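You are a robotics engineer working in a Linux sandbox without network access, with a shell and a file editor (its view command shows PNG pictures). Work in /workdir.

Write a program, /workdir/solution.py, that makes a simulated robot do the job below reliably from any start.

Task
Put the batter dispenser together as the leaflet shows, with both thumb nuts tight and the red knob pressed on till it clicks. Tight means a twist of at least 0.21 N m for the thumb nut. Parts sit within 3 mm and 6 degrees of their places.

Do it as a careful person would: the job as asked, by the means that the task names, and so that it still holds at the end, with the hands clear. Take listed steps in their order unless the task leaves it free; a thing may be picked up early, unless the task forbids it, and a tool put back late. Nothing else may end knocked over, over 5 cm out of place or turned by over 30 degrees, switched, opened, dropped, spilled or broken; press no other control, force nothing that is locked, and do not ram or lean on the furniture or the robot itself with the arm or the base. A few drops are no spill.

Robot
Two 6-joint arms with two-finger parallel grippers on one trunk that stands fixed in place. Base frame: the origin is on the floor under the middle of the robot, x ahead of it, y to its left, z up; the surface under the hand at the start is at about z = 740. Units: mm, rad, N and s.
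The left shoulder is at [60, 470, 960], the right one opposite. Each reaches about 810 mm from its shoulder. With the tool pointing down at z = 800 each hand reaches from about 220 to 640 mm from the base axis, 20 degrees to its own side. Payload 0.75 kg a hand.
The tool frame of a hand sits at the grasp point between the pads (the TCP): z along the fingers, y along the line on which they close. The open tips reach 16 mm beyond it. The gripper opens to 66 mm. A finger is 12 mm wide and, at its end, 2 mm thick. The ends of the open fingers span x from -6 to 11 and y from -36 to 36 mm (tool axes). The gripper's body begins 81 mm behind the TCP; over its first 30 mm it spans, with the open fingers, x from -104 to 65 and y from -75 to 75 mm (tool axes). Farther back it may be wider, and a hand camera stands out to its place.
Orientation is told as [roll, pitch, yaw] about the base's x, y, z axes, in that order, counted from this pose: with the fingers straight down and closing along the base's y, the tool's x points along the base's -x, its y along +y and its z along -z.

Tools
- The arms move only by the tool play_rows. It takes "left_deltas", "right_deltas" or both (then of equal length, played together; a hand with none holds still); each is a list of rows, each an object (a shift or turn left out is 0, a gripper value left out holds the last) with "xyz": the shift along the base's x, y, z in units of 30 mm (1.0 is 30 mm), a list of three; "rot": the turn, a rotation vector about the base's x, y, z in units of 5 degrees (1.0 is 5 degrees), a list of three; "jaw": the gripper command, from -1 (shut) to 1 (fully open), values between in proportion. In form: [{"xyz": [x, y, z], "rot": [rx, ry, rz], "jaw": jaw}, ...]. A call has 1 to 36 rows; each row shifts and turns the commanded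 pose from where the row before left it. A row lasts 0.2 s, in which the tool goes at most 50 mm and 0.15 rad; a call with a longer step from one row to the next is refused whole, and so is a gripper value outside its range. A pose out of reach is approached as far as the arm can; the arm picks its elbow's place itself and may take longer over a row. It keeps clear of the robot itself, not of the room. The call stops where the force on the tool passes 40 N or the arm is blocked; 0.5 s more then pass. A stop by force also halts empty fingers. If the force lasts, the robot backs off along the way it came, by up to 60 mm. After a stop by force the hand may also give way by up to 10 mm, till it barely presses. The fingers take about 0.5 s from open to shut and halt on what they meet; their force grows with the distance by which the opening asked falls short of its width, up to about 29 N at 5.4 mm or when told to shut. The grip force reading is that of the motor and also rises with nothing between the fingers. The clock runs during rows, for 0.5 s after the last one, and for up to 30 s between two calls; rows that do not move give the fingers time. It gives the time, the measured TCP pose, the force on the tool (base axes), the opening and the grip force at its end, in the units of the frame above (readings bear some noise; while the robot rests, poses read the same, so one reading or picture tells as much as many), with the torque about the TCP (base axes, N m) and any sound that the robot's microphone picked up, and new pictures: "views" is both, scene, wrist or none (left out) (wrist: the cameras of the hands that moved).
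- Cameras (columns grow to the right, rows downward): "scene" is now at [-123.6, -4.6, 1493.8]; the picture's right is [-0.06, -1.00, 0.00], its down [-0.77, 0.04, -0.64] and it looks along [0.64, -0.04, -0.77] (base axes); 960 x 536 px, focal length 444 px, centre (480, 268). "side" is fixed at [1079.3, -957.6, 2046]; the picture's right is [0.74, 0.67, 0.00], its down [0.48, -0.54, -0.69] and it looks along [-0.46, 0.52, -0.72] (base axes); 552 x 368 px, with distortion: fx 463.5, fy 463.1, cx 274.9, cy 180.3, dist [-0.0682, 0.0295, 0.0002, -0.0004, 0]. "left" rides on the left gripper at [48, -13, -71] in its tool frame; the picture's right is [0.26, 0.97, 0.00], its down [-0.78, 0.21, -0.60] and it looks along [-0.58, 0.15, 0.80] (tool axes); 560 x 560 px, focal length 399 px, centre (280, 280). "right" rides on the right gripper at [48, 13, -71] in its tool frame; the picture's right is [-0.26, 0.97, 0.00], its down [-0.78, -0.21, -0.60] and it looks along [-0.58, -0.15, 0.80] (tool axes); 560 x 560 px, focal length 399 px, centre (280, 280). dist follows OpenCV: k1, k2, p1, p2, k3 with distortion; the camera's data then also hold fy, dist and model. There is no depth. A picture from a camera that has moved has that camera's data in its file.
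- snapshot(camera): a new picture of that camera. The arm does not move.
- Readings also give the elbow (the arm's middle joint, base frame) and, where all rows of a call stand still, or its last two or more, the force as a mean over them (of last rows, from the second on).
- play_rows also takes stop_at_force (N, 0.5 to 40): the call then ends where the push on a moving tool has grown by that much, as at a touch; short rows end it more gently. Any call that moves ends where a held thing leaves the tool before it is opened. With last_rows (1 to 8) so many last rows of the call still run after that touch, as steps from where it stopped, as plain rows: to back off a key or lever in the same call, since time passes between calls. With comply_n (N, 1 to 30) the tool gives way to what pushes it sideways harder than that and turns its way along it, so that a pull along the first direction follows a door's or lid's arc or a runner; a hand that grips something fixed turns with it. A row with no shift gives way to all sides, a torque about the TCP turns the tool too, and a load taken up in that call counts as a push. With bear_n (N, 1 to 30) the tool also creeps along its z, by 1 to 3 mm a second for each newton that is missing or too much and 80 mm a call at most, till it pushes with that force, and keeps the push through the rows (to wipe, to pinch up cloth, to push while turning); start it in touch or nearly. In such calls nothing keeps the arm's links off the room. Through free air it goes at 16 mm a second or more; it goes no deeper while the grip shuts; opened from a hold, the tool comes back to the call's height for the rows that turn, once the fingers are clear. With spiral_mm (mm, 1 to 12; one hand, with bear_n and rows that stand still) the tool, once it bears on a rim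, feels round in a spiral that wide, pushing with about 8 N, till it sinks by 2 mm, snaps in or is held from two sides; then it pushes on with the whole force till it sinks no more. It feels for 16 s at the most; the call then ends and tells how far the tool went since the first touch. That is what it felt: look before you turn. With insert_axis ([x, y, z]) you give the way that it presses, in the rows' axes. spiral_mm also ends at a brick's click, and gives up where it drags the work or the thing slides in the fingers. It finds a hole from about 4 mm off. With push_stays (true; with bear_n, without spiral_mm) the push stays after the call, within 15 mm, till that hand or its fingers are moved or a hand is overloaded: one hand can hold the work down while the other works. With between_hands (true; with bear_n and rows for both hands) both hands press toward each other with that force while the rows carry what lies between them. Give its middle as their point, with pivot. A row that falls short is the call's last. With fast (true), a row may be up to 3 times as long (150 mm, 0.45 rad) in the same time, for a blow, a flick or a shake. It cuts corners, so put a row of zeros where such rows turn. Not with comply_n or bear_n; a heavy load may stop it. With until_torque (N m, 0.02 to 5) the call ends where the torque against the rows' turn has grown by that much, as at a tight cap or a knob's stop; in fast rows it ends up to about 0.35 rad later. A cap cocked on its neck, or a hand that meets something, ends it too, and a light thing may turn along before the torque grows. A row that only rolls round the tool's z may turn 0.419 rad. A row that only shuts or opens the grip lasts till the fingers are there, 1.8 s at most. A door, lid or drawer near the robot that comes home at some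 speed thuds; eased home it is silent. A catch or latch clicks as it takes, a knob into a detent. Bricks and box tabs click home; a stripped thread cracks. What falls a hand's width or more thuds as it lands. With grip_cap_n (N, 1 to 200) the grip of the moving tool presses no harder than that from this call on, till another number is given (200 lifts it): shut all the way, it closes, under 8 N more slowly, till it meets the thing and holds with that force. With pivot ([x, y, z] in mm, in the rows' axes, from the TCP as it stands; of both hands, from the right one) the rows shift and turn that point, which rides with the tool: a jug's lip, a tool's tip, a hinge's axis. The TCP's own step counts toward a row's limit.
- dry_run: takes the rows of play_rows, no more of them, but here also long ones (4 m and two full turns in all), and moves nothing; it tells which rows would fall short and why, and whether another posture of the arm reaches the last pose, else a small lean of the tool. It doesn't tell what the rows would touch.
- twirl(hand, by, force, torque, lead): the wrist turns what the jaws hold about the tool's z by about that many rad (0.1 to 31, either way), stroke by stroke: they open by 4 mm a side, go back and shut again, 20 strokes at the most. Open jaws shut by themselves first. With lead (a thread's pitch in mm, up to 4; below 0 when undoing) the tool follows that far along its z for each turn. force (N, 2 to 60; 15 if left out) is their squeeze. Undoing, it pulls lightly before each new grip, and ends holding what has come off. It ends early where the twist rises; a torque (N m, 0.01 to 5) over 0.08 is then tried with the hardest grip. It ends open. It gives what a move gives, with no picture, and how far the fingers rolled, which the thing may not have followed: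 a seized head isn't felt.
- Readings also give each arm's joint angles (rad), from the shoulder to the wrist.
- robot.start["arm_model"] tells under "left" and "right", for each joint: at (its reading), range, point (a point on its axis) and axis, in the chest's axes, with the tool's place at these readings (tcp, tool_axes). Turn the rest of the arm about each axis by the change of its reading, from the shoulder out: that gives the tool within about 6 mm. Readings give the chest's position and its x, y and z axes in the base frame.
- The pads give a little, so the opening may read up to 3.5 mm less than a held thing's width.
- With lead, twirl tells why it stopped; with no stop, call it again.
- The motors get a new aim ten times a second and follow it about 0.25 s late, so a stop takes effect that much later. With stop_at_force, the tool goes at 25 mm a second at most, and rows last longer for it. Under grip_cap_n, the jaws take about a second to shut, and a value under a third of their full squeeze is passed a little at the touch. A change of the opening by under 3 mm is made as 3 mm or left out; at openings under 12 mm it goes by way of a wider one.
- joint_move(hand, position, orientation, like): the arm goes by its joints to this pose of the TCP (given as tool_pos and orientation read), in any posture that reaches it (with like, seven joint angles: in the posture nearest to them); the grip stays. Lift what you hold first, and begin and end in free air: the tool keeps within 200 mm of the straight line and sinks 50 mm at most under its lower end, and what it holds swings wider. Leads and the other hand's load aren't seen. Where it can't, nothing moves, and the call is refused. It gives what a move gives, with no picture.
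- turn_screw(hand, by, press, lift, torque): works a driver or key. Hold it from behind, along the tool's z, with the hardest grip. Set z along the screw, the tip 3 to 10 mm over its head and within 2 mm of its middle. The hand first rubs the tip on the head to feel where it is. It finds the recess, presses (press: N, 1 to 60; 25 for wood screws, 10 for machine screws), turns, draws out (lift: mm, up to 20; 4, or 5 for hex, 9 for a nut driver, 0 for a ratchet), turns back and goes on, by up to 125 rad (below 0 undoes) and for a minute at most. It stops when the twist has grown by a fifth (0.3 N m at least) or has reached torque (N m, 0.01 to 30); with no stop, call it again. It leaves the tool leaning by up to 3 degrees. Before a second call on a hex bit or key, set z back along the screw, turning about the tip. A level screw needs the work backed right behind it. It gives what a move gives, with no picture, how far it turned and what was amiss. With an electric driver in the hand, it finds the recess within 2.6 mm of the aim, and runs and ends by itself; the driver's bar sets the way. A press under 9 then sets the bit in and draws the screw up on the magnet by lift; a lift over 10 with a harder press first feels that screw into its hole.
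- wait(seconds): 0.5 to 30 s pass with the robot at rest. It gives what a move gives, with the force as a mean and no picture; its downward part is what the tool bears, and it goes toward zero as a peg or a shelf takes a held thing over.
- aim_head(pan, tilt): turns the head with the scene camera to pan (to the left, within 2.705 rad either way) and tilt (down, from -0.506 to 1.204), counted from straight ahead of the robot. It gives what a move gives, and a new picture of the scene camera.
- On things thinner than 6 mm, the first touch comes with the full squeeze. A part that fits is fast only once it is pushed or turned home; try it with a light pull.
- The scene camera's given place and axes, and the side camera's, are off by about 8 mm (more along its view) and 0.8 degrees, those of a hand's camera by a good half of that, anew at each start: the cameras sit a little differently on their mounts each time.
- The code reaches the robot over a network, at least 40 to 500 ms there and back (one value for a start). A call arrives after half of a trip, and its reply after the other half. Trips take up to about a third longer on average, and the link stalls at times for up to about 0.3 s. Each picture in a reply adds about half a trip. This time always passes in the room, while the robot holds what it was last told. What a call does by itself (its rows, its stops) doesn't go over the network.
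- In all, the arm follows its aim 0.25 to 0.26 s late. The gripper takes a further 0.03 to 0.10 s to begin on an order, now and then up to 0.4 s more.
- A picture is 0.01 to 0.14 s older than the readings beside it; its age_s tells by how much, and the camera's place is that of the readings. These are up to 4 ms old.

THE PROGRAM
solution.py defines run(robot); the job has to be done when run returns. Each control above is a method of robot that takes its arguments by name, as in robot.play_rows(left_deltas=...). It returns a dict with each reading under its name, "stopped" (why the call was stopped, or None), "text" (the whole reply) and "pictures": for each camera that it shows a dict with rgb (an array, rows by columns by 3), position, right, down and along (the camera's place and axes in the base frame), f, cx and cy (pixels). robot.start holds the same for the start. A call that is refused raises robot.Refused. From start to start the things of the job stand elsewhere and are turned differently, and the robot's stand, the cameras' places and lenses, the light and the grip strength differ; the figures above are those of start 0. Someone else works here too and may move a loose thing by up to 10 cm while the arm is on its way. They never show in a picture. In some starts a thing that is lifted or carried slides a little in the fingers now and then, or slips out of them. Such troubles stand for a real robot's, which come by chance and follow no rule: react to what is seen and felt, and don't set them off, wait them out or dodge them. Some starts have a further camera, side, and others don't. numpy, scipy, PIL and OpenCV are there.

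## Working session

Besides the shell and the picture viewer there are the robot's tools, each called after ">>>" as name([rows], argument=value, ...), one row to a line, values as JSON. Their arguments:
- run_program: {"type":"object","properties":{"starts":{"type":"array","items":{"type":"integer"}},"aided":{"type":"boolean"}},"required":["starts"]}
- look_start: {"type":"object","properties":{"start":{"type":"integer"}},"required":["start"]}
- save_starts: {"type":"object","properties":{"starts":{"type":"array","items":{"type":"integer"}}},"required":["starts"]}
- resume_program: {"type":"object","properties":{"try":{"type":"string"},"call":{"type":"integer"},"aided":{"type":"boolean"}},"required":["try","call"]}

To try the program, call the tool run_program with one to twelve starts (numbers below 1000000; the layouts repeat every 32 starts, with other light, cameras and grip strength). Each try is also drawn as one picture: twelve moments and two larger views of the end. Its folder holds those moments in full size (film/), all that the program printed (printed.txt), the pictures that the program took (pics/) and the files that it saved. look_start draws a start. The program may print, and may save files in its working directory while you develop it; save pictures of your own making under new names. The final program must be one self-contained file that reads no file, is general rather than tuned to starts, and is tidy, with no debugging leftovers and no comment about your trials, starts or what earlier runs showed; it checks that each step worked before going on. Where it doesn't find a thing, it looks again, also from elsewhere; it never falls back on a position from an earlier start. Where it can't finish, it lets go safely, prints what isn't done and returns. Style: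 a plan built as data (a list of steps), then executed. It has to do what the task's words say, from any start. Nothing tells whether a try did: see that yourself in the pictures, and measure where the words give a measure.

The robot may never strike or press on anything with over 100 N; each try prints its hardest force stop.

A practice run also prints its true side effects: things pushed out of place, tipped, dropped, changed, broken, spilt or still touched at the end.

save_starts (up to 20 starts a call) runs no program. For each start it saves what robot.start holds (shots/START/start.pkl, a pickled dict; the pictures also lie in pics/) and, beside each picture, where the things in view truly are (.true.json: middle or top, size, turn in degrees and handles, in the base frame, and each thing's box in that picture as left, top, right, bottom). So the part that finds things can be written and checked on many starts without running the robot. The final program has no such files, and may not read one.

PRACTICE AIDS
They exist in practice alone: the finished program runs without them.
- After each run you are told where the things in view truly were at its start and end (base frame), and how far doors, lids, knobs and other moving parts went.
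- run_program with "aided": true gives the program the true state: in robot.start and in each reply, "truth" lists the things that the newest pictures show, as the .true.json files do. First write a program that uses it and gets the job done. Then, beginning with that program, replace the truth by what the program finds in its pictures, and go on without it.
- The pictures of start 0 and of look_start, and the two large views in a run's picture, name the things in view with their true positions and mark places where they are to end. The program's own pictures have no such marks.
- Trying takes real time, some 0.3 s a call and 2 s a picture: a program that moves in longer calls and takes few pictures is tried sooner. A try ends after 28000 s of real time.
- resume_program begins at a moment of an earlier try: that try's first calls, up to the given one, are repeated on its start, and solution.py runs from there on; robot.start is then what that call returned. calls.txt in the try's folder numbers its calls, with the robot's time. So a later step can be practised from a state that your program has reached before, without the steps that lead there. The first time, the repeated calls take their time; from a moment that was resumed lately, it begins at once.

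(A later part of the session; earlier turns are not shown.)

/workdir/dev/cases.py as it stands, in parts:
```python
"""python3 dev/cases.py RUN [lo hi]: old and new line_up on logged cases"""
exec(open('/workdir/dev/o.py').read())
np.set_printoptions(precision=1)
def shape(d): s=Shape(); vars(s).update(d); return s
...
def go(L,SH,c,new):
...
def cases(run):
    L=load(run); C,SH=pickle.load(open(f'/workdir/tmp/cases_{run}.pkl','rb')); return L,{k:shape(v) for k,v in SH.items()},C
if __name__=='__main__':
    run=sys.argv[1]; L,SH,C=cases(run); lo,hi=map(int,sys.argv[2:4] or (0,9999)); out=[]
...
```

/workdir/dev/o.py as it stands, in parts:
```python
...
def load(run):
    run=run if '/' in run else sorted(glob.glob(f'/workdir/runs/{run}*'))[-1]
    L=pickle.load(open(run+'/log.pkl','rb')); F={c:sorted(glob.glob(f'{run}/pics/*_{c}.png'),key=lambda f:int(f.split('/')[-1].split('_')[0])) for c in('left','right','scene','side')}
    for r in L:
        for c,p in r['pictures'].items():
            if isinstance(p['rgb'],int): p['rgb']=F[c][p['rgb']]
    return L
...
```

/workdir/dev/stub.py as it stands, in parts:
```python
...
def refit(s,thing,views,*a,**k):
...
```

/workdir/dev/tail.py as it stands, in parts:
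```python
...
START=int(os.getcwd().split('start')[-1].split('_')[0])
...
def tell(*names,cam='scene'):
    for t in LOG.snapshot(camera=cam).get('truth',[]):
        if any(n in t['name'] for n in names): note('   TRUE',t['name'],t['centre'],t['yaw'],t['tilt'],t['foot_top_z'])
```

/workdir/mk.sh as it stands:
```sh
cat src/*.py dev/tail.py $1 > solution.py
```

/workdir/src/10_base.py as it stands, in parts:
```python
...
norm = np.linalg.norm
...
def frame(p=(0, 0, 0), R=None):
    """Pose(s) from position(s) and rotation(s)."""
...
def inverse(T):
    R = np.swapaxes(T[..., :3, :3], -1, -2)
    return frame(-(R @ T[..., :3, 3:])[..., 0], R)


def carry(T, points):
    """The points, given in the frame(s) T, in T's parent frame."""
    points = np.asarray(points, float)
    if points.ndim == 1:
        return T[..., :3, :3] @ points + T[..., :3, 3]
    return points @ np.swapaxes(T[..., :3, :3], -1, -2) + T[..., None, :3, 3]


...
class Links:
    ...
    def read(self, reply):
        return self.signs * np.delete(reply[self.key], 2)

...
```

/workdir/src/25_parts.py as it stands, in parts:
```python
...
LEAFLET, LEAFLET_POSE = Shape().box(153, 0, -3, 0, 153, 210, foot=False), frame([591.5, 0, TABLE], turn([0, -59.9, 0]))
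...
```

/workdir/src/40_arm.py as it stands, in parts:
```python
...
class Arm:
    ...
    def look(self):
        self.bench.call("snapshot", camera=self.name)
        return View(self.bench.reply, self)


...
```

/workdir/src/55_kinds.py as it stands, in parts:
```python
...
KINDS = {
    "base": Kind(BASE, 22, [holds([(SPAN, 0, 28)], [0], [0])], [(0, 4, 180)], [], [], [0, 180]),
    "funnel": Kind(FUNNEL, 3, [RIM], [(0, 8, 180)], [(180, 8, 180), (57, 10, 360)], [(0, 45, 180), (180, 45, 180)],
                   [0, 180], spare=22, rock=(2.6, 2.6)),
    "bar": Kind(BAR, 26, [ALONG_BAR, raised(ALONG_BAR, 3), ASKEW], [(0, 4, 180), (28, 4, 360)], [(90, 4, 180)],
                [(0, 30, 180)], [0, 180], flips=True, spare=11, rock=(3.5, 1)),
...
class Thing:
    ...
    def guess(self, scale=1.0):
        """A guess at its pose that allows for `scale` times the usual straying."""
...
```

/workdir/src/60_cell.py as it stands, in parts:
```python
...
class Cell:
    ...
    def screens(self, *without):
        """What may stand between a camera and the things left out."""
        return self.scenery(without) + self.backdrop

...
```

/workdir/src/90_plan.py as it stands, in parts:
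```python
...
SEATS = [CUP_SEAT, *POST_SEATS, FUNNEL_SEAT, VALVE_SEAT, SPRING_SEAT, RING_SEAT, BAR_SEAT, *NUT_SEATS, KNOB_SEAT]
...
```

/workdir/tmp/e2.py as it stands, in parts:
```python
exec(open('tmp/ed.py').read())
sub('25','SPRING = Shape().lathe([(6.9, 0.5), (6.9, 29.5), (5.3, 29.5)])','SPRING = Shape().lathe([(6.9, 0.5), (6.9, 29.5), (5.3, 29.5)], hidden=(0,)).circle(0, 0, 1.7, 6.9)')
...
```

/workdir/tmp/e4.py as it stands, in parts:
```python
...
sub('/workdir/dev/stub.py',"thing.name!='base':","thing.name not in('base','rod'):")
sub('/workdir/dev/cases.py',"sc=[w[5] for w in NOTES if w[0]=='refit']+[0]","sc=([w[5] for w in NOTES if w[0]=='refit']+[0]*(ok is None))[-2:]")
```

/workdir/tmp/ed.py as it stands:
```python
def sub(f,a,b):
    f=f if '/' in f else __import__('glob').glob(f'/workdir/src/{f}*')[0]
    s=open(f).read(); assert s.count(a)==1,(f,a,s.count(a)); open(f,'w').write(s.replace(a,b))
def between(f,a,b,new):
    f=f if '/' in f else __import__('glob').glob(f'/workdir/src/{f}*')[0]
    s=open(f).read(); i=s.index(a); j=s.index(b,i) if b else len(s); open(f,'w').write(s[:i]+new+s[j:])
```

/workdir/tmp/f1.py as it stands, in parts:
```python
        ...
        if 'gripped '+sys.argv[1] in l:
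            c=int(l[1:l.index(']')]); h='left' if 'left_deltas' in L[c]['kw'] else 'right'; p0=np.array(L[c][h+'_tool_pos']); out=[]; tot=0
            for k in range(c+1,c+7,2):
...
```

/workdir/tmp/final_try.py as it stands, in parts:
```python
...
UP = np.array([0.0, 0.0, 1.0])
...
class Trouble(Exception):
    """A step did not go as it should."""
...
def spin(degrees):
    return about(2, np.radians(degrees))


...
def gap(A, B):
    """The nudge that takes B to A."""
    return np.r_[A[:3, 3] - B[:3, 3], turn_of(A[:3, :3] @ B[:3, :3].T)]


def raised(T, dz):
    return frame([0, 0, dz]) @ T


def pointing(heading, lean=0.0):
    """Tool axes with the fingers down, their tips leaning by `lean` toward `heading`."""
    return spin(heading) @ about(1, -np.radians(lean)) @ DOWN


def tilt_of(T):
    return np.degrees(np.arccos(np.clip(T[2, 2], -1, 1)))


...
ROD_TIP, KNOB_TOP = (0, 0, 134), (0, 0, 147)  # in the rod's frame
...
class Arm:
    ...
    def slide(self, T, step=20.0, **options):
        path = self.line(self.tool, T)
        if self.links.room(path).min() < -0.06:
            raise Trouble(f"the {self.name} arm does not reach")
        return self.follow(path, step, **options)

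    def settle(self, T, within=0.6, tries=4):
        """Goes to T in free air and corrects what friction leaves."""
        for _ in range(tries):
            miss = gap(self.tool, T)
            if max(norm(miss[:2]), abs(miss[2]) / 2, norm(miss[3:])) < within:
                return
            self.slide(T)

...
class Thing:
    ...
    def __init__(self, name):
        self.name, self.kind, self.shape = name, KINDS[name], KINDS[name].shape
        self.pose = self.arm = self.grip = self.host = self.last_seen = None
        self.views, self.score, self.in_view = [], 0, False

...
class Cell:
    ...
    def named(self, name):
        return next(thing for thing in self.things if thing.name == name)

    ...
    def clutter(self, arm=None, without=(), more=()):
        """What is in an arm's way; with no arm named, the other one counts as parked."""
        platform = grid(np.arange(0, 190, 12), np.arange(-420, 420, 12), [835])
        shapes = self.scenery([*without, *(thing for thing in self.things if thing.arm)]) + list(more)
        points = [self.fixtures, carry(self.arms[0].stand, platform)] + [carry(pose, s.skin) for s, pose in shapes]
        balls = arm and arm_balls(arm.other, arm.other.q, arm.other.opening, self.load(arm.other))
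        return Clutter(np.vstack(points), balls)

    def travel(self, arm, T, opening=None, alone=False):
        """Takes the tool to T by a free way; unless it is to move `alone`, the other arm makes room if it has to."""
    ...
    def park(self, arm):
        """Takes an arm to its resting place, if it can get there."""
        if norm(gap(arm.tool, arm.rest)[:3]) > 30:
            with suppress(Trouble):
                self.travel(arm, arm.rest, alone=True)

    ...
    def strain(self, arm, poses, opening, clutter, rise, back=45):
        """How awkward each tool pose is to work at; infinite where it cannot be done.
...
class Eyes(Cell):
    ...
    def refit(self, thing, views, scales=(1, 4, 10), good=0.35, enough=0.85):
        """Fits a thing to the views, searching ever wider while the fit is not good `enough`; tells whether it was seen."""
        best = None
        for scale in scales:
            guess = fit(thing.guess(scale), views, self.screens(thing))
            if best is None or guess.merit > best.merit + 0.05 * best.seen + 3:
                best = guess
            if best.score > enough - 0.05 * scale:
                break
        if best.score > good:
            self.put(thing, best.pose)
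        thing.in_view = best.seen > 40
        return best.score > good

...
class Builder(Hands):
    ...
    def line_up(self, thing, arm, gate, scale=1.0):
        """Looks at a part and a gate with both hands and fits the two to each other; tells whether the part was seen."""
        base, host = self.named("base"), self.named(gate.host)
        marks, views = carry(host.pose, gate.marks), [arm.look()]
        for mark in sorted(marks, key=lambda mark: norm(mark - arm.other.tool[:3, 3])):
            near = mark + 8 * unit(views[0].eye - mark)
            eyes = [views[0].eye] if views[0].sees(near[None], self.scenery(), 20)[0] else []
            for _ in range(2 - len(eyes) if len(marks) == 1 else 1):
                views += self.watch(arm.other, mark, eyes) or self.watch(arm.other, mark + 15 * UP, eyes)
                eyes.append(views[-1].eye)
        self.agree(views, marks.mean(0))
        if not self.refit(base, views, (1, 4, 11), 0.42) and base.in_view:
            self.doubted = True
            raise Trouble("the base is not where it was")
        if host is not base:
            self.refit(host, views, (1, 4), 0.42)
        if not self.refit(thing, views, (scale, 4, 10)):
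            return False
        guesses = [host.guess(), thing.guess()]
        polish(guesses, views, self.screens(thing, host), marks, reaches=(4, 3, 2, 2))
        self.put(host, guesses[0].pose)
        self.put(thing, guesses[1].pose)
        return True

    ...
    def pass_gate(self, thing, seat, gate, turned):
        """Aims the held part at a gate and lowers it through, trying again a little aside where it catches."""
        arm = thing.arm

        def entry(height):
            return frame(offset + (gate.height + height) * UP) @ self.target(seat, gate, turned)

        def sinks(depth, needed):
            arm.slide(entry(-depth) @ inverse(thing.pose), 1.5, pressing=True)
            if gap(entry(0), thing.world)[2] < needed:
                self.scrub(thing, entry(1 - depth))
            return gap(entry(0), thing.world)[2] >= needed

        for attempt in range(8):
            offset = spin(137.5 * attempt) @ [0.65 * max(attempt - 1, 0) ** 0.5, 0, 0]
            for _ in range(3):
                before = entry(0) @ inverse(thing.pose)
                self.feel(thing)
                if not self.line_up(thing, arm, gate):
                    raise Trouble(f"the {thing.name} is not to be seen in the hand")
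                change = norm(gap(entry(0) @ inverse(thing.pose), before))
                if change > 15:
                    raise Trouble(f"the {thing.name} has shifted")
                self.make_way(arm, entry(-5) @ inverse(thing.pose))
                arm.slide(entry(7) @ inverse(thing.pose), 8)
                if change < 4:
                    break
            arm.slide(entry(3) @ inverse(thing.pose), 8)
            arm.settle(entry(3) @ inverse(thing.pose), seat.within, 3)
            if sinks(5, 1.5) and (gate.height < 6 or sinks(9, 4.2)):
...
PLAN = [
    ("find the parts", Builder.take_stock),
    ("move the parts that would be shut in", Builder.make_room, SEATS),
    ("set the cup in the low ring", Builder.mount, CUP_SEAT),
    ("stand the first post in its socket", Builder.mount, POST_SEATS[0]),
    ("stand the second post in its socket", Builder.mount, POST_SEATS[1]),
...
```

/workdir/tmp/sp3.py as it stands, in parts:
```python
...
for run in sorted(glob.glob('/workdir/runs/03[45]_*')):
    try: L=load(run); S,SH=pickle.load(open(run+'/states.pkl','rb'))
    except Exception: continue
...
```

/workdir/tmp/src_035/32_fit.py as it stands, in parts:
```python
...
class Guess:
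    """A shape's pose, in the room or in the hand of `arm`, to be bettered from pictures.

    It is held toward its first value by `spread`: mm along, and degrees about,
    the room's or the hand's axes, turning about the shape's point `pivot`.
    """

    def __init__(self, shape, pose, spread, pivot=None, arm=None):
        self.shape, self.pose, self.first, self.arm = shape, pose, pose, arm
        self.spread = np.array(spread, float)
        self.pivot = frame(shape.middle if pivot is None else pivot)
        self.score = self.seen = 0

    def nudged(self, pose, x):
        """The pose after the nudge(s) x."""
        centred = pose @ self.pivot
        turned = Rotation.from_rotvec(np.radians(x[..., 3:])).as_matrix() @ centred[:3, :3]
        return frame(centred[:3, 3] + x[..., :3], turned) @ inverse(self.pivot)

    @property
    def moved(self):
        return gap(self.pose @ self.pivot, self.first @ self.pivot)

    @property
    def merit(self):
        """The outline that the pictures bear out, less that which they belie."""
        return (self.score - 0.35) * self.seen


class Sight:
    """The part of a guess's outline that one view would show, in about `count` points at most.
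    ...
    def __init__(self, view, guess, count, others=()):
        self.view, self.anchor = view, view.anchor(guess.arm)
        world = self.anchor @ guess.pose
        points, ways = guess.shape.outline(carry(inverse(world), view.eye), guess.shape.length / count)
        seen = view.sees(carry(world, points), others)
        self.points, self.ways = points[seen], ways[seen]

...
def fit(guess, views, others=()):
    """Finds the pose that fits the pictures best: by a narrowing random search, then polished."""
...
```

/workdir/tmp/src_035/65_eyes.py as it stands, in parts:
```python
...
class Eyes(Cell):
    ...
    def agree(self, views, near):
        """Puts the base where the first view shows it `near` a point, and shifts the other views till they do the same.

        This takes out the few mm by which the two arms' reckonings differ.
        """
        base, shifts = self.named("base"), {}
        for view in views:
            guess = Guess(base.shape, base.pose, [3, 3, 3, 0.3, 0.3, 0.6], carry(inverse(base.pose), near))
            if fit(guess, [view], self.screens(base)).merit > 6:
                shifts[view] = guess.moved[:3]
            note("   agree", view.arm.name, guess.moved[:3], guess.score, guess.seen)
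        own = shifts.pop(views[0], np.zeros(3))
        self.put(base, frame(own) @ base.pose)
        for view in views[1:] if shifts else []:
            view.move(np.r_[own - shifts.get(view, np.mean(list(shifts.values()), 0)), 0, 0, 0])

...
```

```bash
cd /workdir; grep -n "" runs/035_start59/notes.txt | sed -n '332,347p;386,396p' | cut -c1-140; python3 tmp/see.py 035_start59 482-484 482-484:nut:40 516-518
```

```text
332:[452]    agree left [ 1.16 -0.51  3.28] 0.62 149
333:[452]    agree left [ 2.25 -1.5   2.36] 0.69 60
334:[452] refit base 1.0 [-0.02  0.04  0.06  0.01  0.02  0.07] 0.66 260
335:[452] refit bar 3.4 [-0.12 -0.69 -0.38 -0.52 -0.27  0.04] 0.77 589
336:[452]   lined [-0.04 -0.19  0.13  0.    0.01 -0.01] [-0.24 -0.2   0.23 -0.15 -0.04  0.11]
337:[452] sits bar True [-0.41 -0.24  0.11 -0.68 -0.35  0.09]
338:[452] DONE lay the bar over the rod and the studs
339:[452] carry nut left 4.72 [-0.92 -3.44 20.21] 50.0
340:[457] refit nut 2.0 [-1.06 -0.2   0.59 -0.52 -1.77  0.03] 0.8 208
341:[460] gripped nut 26.6 [ 0.33 -0.02  1.47 -0.25 -0.14  0.14]
342:[462] refit nut 1.7 [ 0.15  1.74 -0.57  0.23 -0.21 -0.27] 0.67 147
343:[468]    agree left [1.73 0.49 3.55] 0.53 30
344:[468]    agree right [1.83 0.17 1.26] 0.61 70
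345:[468] refit base 1.0 [ 0.05 -0.01 -0.11  0.   -0.01  0.06] 0.51 100
346:[468] refit nut 1.0 [-0.28 -0.13  0.37  0.13 -1.41 -0.13] 0.44 301
347:[468]   lined [-0.04 -0.03 -0.05  0.   -0.02  0.06] [-0.26 -0.05  0.41  0.21 -0.15 -0.23]
386:[523] hover [ 0.    1.07  0.36  0.22  0.07 -0.09]
387:[524] peck [ 0.34 -1.06 -3.33 -0.39 -0.16  0.16] [ 7.5 -7.1  0.9]
388:[533]    agree left [ 0.28 -0.35  0.13] 0.48 29
389:[533]    agree right [-0.62 -1.68 -1.11] 0.63 104
390:[533]    agree right [-1.59  0.58 -0.28] 0.52 53
391:[533] refit base 1.0 [-0.02  0.19 -0.19 -0.   -0.05 -0.11] 0.63 188
392:[533] refit nut 1.7 [-0.07 -0.33  0.4  -0.35 -0.28  0.37] 0.58 437
393:[533]   lined [ 0.18 -0.06  0.27 -0.   -0.04 -0.09] [-0.08 -0.36  0.13 -0.59 -0.08  0.62]
394:[533] sits nut True [ 0.2  -0.39 -0.    0.13 -0.85  0.23]
395:[541]    agree left [0. 0. 0.] 0.0 0
396:[541]    agree right [-2.11  0.33 -0.34] 0.54 45
```

View /workdir/tmp/m.png

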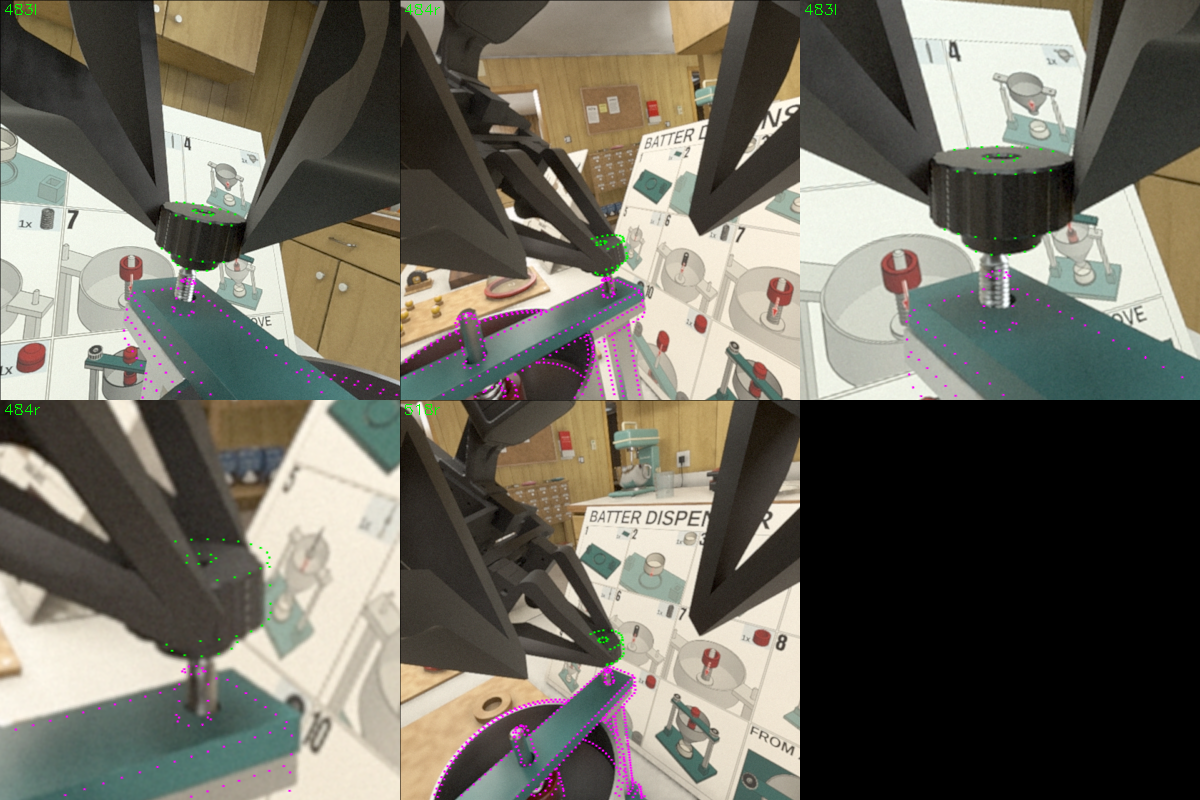

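```bash
cd /workdir; cat > dev/cases2.py <<'E'
"""python3 dev/cases2.py TAG RUN...: line_up on the cases in the runs' states.pkl -> tmp/c2_TAG_RUN.pkl"""
import os
exec(open('/workdir/dev/cases.py').read().split("if __name__")[0].replace("exec(open('/workdir/dev/o.py').read())","exec(open('/workdir/dev/o.py').read().replace('/workdir/src/',os.environ.get('SRC','/workdir/src')+'/'))"))
import re
def cases2(run):
    run=sorted(glob.glob(f'/workdir/runs/{run}*'))[-1]; L=load(run); S,SH=pickle.load(open(run+'/states.pkl','rb')); N=open(run+'/notes.txt').read().split('\n')
    N=[n for n in N if n.startswith('[')]; assert len(N)==len(S)
    SH={k:shape(v) for k,v in SH.items()}; C=[]; lf=[float(n.split()[-1]) for n in N if '] leaflet' in n][0]
    for k,n in enumerate(N):
        if ' agree ' in n and ' agree ' not in N[k-1]:
            i,arms,things=S[k]; j=k
            while ' agree ' in N[j]: j+=1
            snaps=[m for m in range(i+1) if L[m]['control']=='snapshot'][k-j:]; names=[]
            while j<len(N) and N[j].startswith(f'[{i}] refit'): names.append(N[j].split()[2]); j+=1
            if len(names)<2: continue
            sits=any(x.startswith(f'[{i}] sits') for x in N[j:j+2]); base=[t for t in things if t[0]=='base'][0][2]; host=names[1] if len(names)>2 else 'base'
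            own=L[snaps[0]]['kw']['camera']; at=np.array(L[snaps[0]][own+'_tool_pos'])
            cand=[m for m,t in enumerate(things) if t[0]==names[-1]]; ti=min(cand,key=lambda m:0 if things[m][3] else norm(carry(inverse(arms[0][1]),things[m][2][:3,3])-at)+1e3*(norm(things[m][2][:2,3]-base[:2,3])>85 or things[m][2][2,3]<750))
            T=[]
            for m,(nm,s,p,a) in enumerate(things):
                g=h=None
                if a: G=KINDS[nm].grips; e=p@G; g=G[np.argmin(norm(e[:,:3,3],axis=1)+30*norm(e[:,:3,:3]-np.eye(3),axis=(1,2)))]
                elif nm in('rod','spring','ring','nut','knob') and p[2,3]>785 and (m!=ti or nm=='nut' and any('stroke' in x for x in N[k-25:k])): h=[x[0] for x in things].index('base' if nm in('rod','nut') else 'rod')
                T.append((nm,s,p,a,g,h,False))
            P=things[ti][2] if not things[ti][3] else None; loc=carry(inverse(base),carry(arms[0][1],at) if P is None else P[:3,3])
            seat=min((s for s in SEATS if s.part==names[-1]),key=lambda s:abs(s.at[0]-loc[0])); gate=[g for g in seat.gates if g.host==host][0]
            C.append(dict(n=[(m,L[m]['kw']['camera']) for m in snaps],gate=tuple(gate),scale=1.7 if sits else 1.0,thing=ti,by='sits' if sits else 'pass',arms=arms,leaflet=frame([0,lf,0])@LEAFLET_POSE,things=T))
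    return L,SH,C
if __name__=='__main__':
  for run in sys.argv[2:]:
    L,SH,C=cases2(run); out=[]
    for c in C:
        if c['by']=='sits' and not os.environ.get('ALL'): continue
        for k,t in enumerate(c['things']):
            if t[0]!='base': SH[t[1]]=KINDS[t[0]].shape
        n=go(L,SH,c,1); n.pop('b'),n.pop('views'); out.append((run,c['n'][0][0],c['by'],c['gate'][0],n))
    pickle.dump(out,open(f'/workdir/tmp/c2_{sys.argv[1]}_{run}.pkl','wb'))
E
cat > tmp/rs2.py <<'E'
import pickle,glob,sys,numpy as np
np.set_printoptions(suppress=True,precision=1,linewidth=200)
tags=sys.argv[2:]; D=[{r[:2]:r for f in glob.glob(f'/workdir/tmp/c2_{t}_*.pkl') for r in pickle.load(open(f,'rb'))} for t in tags]
keys=sorted(k for k in D[0] if all(k in d for d in D) and not(k[0].endswith('50') and k[1]>290))
for name in ('cup','post','funnel','rod','spring','ring','bar','nut','knob'):
    ks=[k for k in keys if D[0][k][4]['name']==name]; out=[]
    for d in D:
        e=np.array([d[k][4]['err'] for k in ks]); e[:,2]-=np.nanmedian(e[:,2]); xy=np.hypot(e[:,0],e[:,1]); h=[d[k][4]['host'] for k in ks]; t=[d[k][4]['thing'] for k in ks]
        out.append(f"xy {np.nanmean(xy):.2f} {np.nanmax(xy):.1f} z {np.nanmean(abs(e[:,2])):.2f} {np.nanmax(abs(e[:,2])):.1f} host {np.median(h):.2f} {min(h):.2f} thing {np.median(t):.2f} {min(t):.2f}")
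    print(f'{name:7}',len(ks),*out,sep=' | ')
for k in keys:
    rs=[d[k][4] for d in D]
    if max(np.linalg.norm(r['err']) for r in rs)>float(sys.argv[1]) or min(r['host'] for r in rs)<.47:
        print(k[0][4:],k[1],rs[0]['name'],*[f"| {r['host']:.2f} {r['thing']:.2f} {r['err']} "+' '.join(f'{w[3]:.2f}/{w[4]}' for w in r['agree']) for r in rs])
E
rm -rf tmp/src_a; cp -r src tmp/src_a
cat > tmp/e3.py <<'E'
exec(open('tmp/ed.py').read())
sub('32','''    the room's or the hand's axes, turning about the shape's point `pivot`.
''','''    the room's or the hand's axes, turning about the shape's point `pivot`.
    Its outline is sampled `detail` times as finely as usual.
''')
sub('32','self.score = self.seen = 0\n','self.score, self.seen, self.detail = 0, 0, 1\n')
sub('32','guess.shape.length / count)','guess.shape.length / count / guess.detail)')
sub('65','''            if fit(guess, [view], self.screens(base)).merit > 6:
''','''            guess.detail = np.clip(160 / (len(Sight(view, guess, 400, self.screens(base)).points) + 1), 1, 6)
            if fit(guess, [view], self.screens(base)).merit > 12:
''')
E
python3 tmp/e3.py
R1="035_start48 035_start49 035_start50 035_start52 035_start53 035_start110"; R2="035_start55 035_start56 035_start59 035_start60 035_start63"
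(SRC=/workdir/tmp/src_a python3 dev/cases2.py a $R1; python3 dev/cases2.py b $R1) > tmp/a.txt 2>&1 &
(SRC=/workdir/tmp/src_a python3 dev/cases2.py a $R2; python3 dev/cases2.py b $R2) > tmp/b.txt 2>&1; wait; tail -5 tmp/a.txt tmp/b.txt; python3 tmp/rs2.py 3 a b
```

```text
cup     | 11 | xy 0.77 1.6 z 0.28 0.8 host 644.00 490.00 thing 503.00 434.00 | xy 0.78 1.7 z 0.34 0.9 host 644.00 490.00 thing 506.00 432.00
post    | 24 | xy 1.04 2.4 z 0.65 3.7 host 489.00 306.00 thing 602.00 337.00 | xy 1.07 2.4 z 0.70 3.7 host 490.00 306.00 thing 601.50 337.00
funnel  | 20 | xy 1.18 3.3 z 0.47 2.0 host 243.00 102.00 thing 381.00 263.00 | xy 1.21 3.3 z 0.55 1.9 host 240.50 102.00 thing 382.00 266.00
rod     | 13 | xy 1.38 2.9 z 0.26 0.6 host 244.00 177.00 thing 486.00 421.00 | xy 1.41 2.9 z 0.25 0.6 host 244.00 177.00 thing 486.00 421.00
spring  | 12 | xy 0.96 2.9 z 0.69 1.9 host 282.50 178.00 thing 426.50 321.00 | xy 0.94 2.9 z 0.72 2.0 host 282.50 178.00 thing 427.50 315.00
ring    | 23 | xy 0.66 1.4 z 0.67 3.0 host 531.00 166.00 thing 409.00 287.00 | xy 0.65 1.4 z 0.67 3.0 host 511.00 166.00 thing 409.00 285.00
bar     | 21 | xy 1.01 2.9 z 0.44 1.7 host 172.00 109.00 thing 513.00 375.00 | xy 0.96 3.0 z 0.43 1.6 host 172.00 109.00 thing 511.00 373.00
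nut     | 24 | xy 1.90 4.1 z 0.73 3.2 host 169.00 99.00 thing 262.00 215.00 | xy 1.60 3.1 z 0.27 1.0 host 168.00 86.00 thing 256.50 217.00
knob    | 9 | xy 0.80 1.3 z 0.37 0.7 host 155.00 103.00 thing 204.00 143.00 | xy 0.78 1.3 z 0.35 0.7 host 156.00 103.00 thing 203.00 141.00
start50 187 funnel | 235.00 378.00 [-2.7 -1.8  2.2] 0.21/7 0.80/184 0.66/43 | 235.00 378.00 [-2.7 -1.8  2.2] 0.37/42 0.80/184 0.78/121
start50 273 spring | 292.00 372.00 [ 2.9 -0.3 -1.9] 0.70/66 0.74/108 | 292.00 372.00 [ 2.9 -0.3 -1.9] 0.76/137 0.74/136
start52 412 ring | 466.00 287.00 [0.1 0.1 3.9] 0.60/61 0.70/114 | 469.00 285.00 [0.1 0.  3.9] 0.70/116 0.73/148
start52 456 bar | 189.00 408.00 [-1.2 -2.7  0.2] 0.66/28 0.66/67 0.60/92 | 189.00 409.00 [-1.1 -2.8  0.5] 0.83/168 0.72/131 0.65/153
start55 656 nut | 213.00 365.00 [ 2.9 -0.9  0.2] 0.62/52 0.67/62 0.70/93 | 213.00 374.00 [ 3.  -1.   0.3] 0.67/136 0.78/123 0.76/149
start59 466 nut | 100.00 269.00 [3.6 0.9 3.1] 0.53/30 0.61/70 | 102.00 259.00 [ 0.6  1.2 -0.1] 0.65/103 0.66/126
start59 474 nut | 102.00 261.00 [3.4 0.7 3. ] 0.40/34 0.59/69 | 93.00 235.00 [1.4 1.5 0. ] 0.59/102 0.62/125
start59 483 nut | 102.00 260.00 [4.1 0.5 3.4] 0.50/25 0.61/68 | 86.00 248.00 [ 1.4  1.6 -0. ] 0.65/96 0.62/121
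start59 493 nut | 99.00 275.00 [3.8 0.2 3.2] 0.43/31 0.59/68 | 102.00 260.00 [ 0.6  1.2 -0.1] 0.52/102 0.60/129tail: option used in invalid context -- 5
```

```bash
cd /workdir; cat tmp/a.txt tmp/b.txt | tail -n 5; grep -n "detail" src/*.py | cut -c1-160; (python3 dev/stub.py 14 22 26 > tmp/a.txt 2>&1 & python3 dev/stub.py 18 23 7 > tmp/b.txt 2>&1; wait); cat tmp/a.txt tmp/b.txt | cut -c1-400
```

```text
src/32_fit.py:12:    Its outline is sampled `detail` times as finely as usual.
src/32_fit.py:19:        self.score, self.seen, self.detail = 0, 0, 1
src/32_fit.py:46:        points, ways = guess.shape.outline(carry(inverse(world), view.eye), guess.shape.length / count / guess.detail)
src/65_eyes.py:160:            guess.detail = np.clip(160 / (len(Sight(view, guess, 400, self.screens(base)).points) + 1), 1, 6)
14 | 100s | RELAY spring 4 t0 | RELAY ring 9 t0 | post:linf | RELAY post 3 t0 | rod:r6 | ring:l5 | bar:l8
22 | 99s
26 | 96s | bar:l5
18 | 81s | bar:l9
23 | 105s | cup:l7
7 | 99s
```

```bash
cd /workdir; python3 - <<'E'
import glob,re
out=[]
for run in sorted(glob.glob('runs/03[345]_*')):
    try: N=open(run+'/notes.txt').read().split('\n')
    except: continue
    for a,b in zip(N,N[1:]):
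        if 'refit rod' in a and 'refit' in b and a.split()[0]==b.split()[0]:
            w=a.split(); out.append((float(w[-2]),int(w[-1]),run[5:],w[0],b.split()[2],w[3]))
out.sort(); print(len(out)); [print(o) for o in out[:14]]
E
```

```text
362
(0.0, 0, '034_start37', '[895]', 'knob', '1')
(0.0, 0, '034_start41', '[902]', 'knob', '1')
(0.0, 0, '034_start45', '[827]', 'knob', '1')
(0.0, 0, '034_start47', '[833]', 'knob', '1')
(0.0, 0, '034_start89', '[853]', 'knob', '1')
(0.0, 2, '034_start68', '[937]', 'knob', '1')
(0.18, 214, '035_start50', '[429]', 'spring', '4.0')
(0.19, 98, '035_start50', '[439]', 'spring', '4.0')
(0.19, 384, '035_start50', '[392]', 'spring', '4.0')
(0.26, 6, '034_start68', '[934]', 'knob', '1')
(0.26, 9, '034_start40', '[871]', 'knob', '1')
(0.26, 179, '035_start50', '[446]', 'spring', '4.0')
(0.27, 140, '035_start50', '[444]', 'spring', '4.0')
(0.3, 34, '035_start53', '[784]', 'knob', '1.0')
```

```bash
cd /workdir; cat > tmp/e4.py <<'E'
exec(open('tmp/ed.py').read())
sub('55','self.views, self.score, self.in_view = [], 0, False','self.views, self.score, self.missed = [], 0, False')
sub('65','thing.in_view = best.seen > 40','thing.missed = best.score <= good and best.seen > 40')
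sub('80','''        if not self.refit(base, views, (1, 4, 11), 0.42) and base.in_view:
''','''        self.refit(base, views, (1, 4, 11), 0.42)
        if base.missed:
''')
sub('80','''                change = norm(gap(entry(0) @ inverse(thing.pose), before))
''','''                if gate.host == "rod" and gate.height > 6 and (rod.missed or tilt_of(rod.pose) > 6):
                    raise Trouble("the rod leans")
                change = norm(gap(entry(0) @ inverse(thing.pose), before))
''')
sub('80','''trying again a little aside where it catches."""
        arm = thing.arm
''','''trying again a little aside where it catches."""
        arm, rod = thing.arm, self.named("rod")
''')
s=open('dev/tail.py').read()
if 'tip_rod' not in s: open('dev/tail.py','a').write('''
def tip_rod(c,far,angle):
    rod=c.named('rod'); tip=carry(rod.pose,ROD_TIP); way=spin(angle)[:,0]
    Ts=np.array([frame(tip-8*UP-16*way,pointing(h,l))@frame([-4,0,-16]) for h in (angle+90,angle-90) for l in (0,15,30)])
    costs=np.array([c.strain(a,Ts,0,c.clutter(),15,20)+c.strain(a,frame(way*(far+10))@Ts,0,c.clutter(without=[t for t in c.things if t.host]),15,20) for a in c.arms])
    arm,T=c.arms[costs.min(1).argmin()],Ts[costs.min(0).argmin()]; c.park(arm.other); c.travel(arm,raised(T,25),0); arm.slide(T,6); arm.settle(T,1,2)
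    arm.slide(frame(way*(far+10))@T,3); arm.slide(raised(arm.tool,30),6); c.park(arm); tell('valve rod')
TIP={44:('put the spring',40,200),54:('put the red ring',22,60),62:('lay the bar',45,300)}
if START in TIP:
    k=[s[0].startswith(TIP[START][0]) for s in PLAN].index(True); PLAN.insert(k,('tip the rod',tip_rod,*TIP[START][1:]))
''')
E
python3 tmp/e4.py; sh mk.sh; python3 -c "import ast;ast.parse(open('solution.py').read())"; python3 final.py tmp/final_try.py; python3 dev/stub.py 12 | cut -c1-300; rm -rf tmp/src_036; cp -r src tmp/src_036
```

```text
2072 lines; longest 137 ; over 125: 13
12 | 90s | RELAY nut 9 t0 | ring:l6
```

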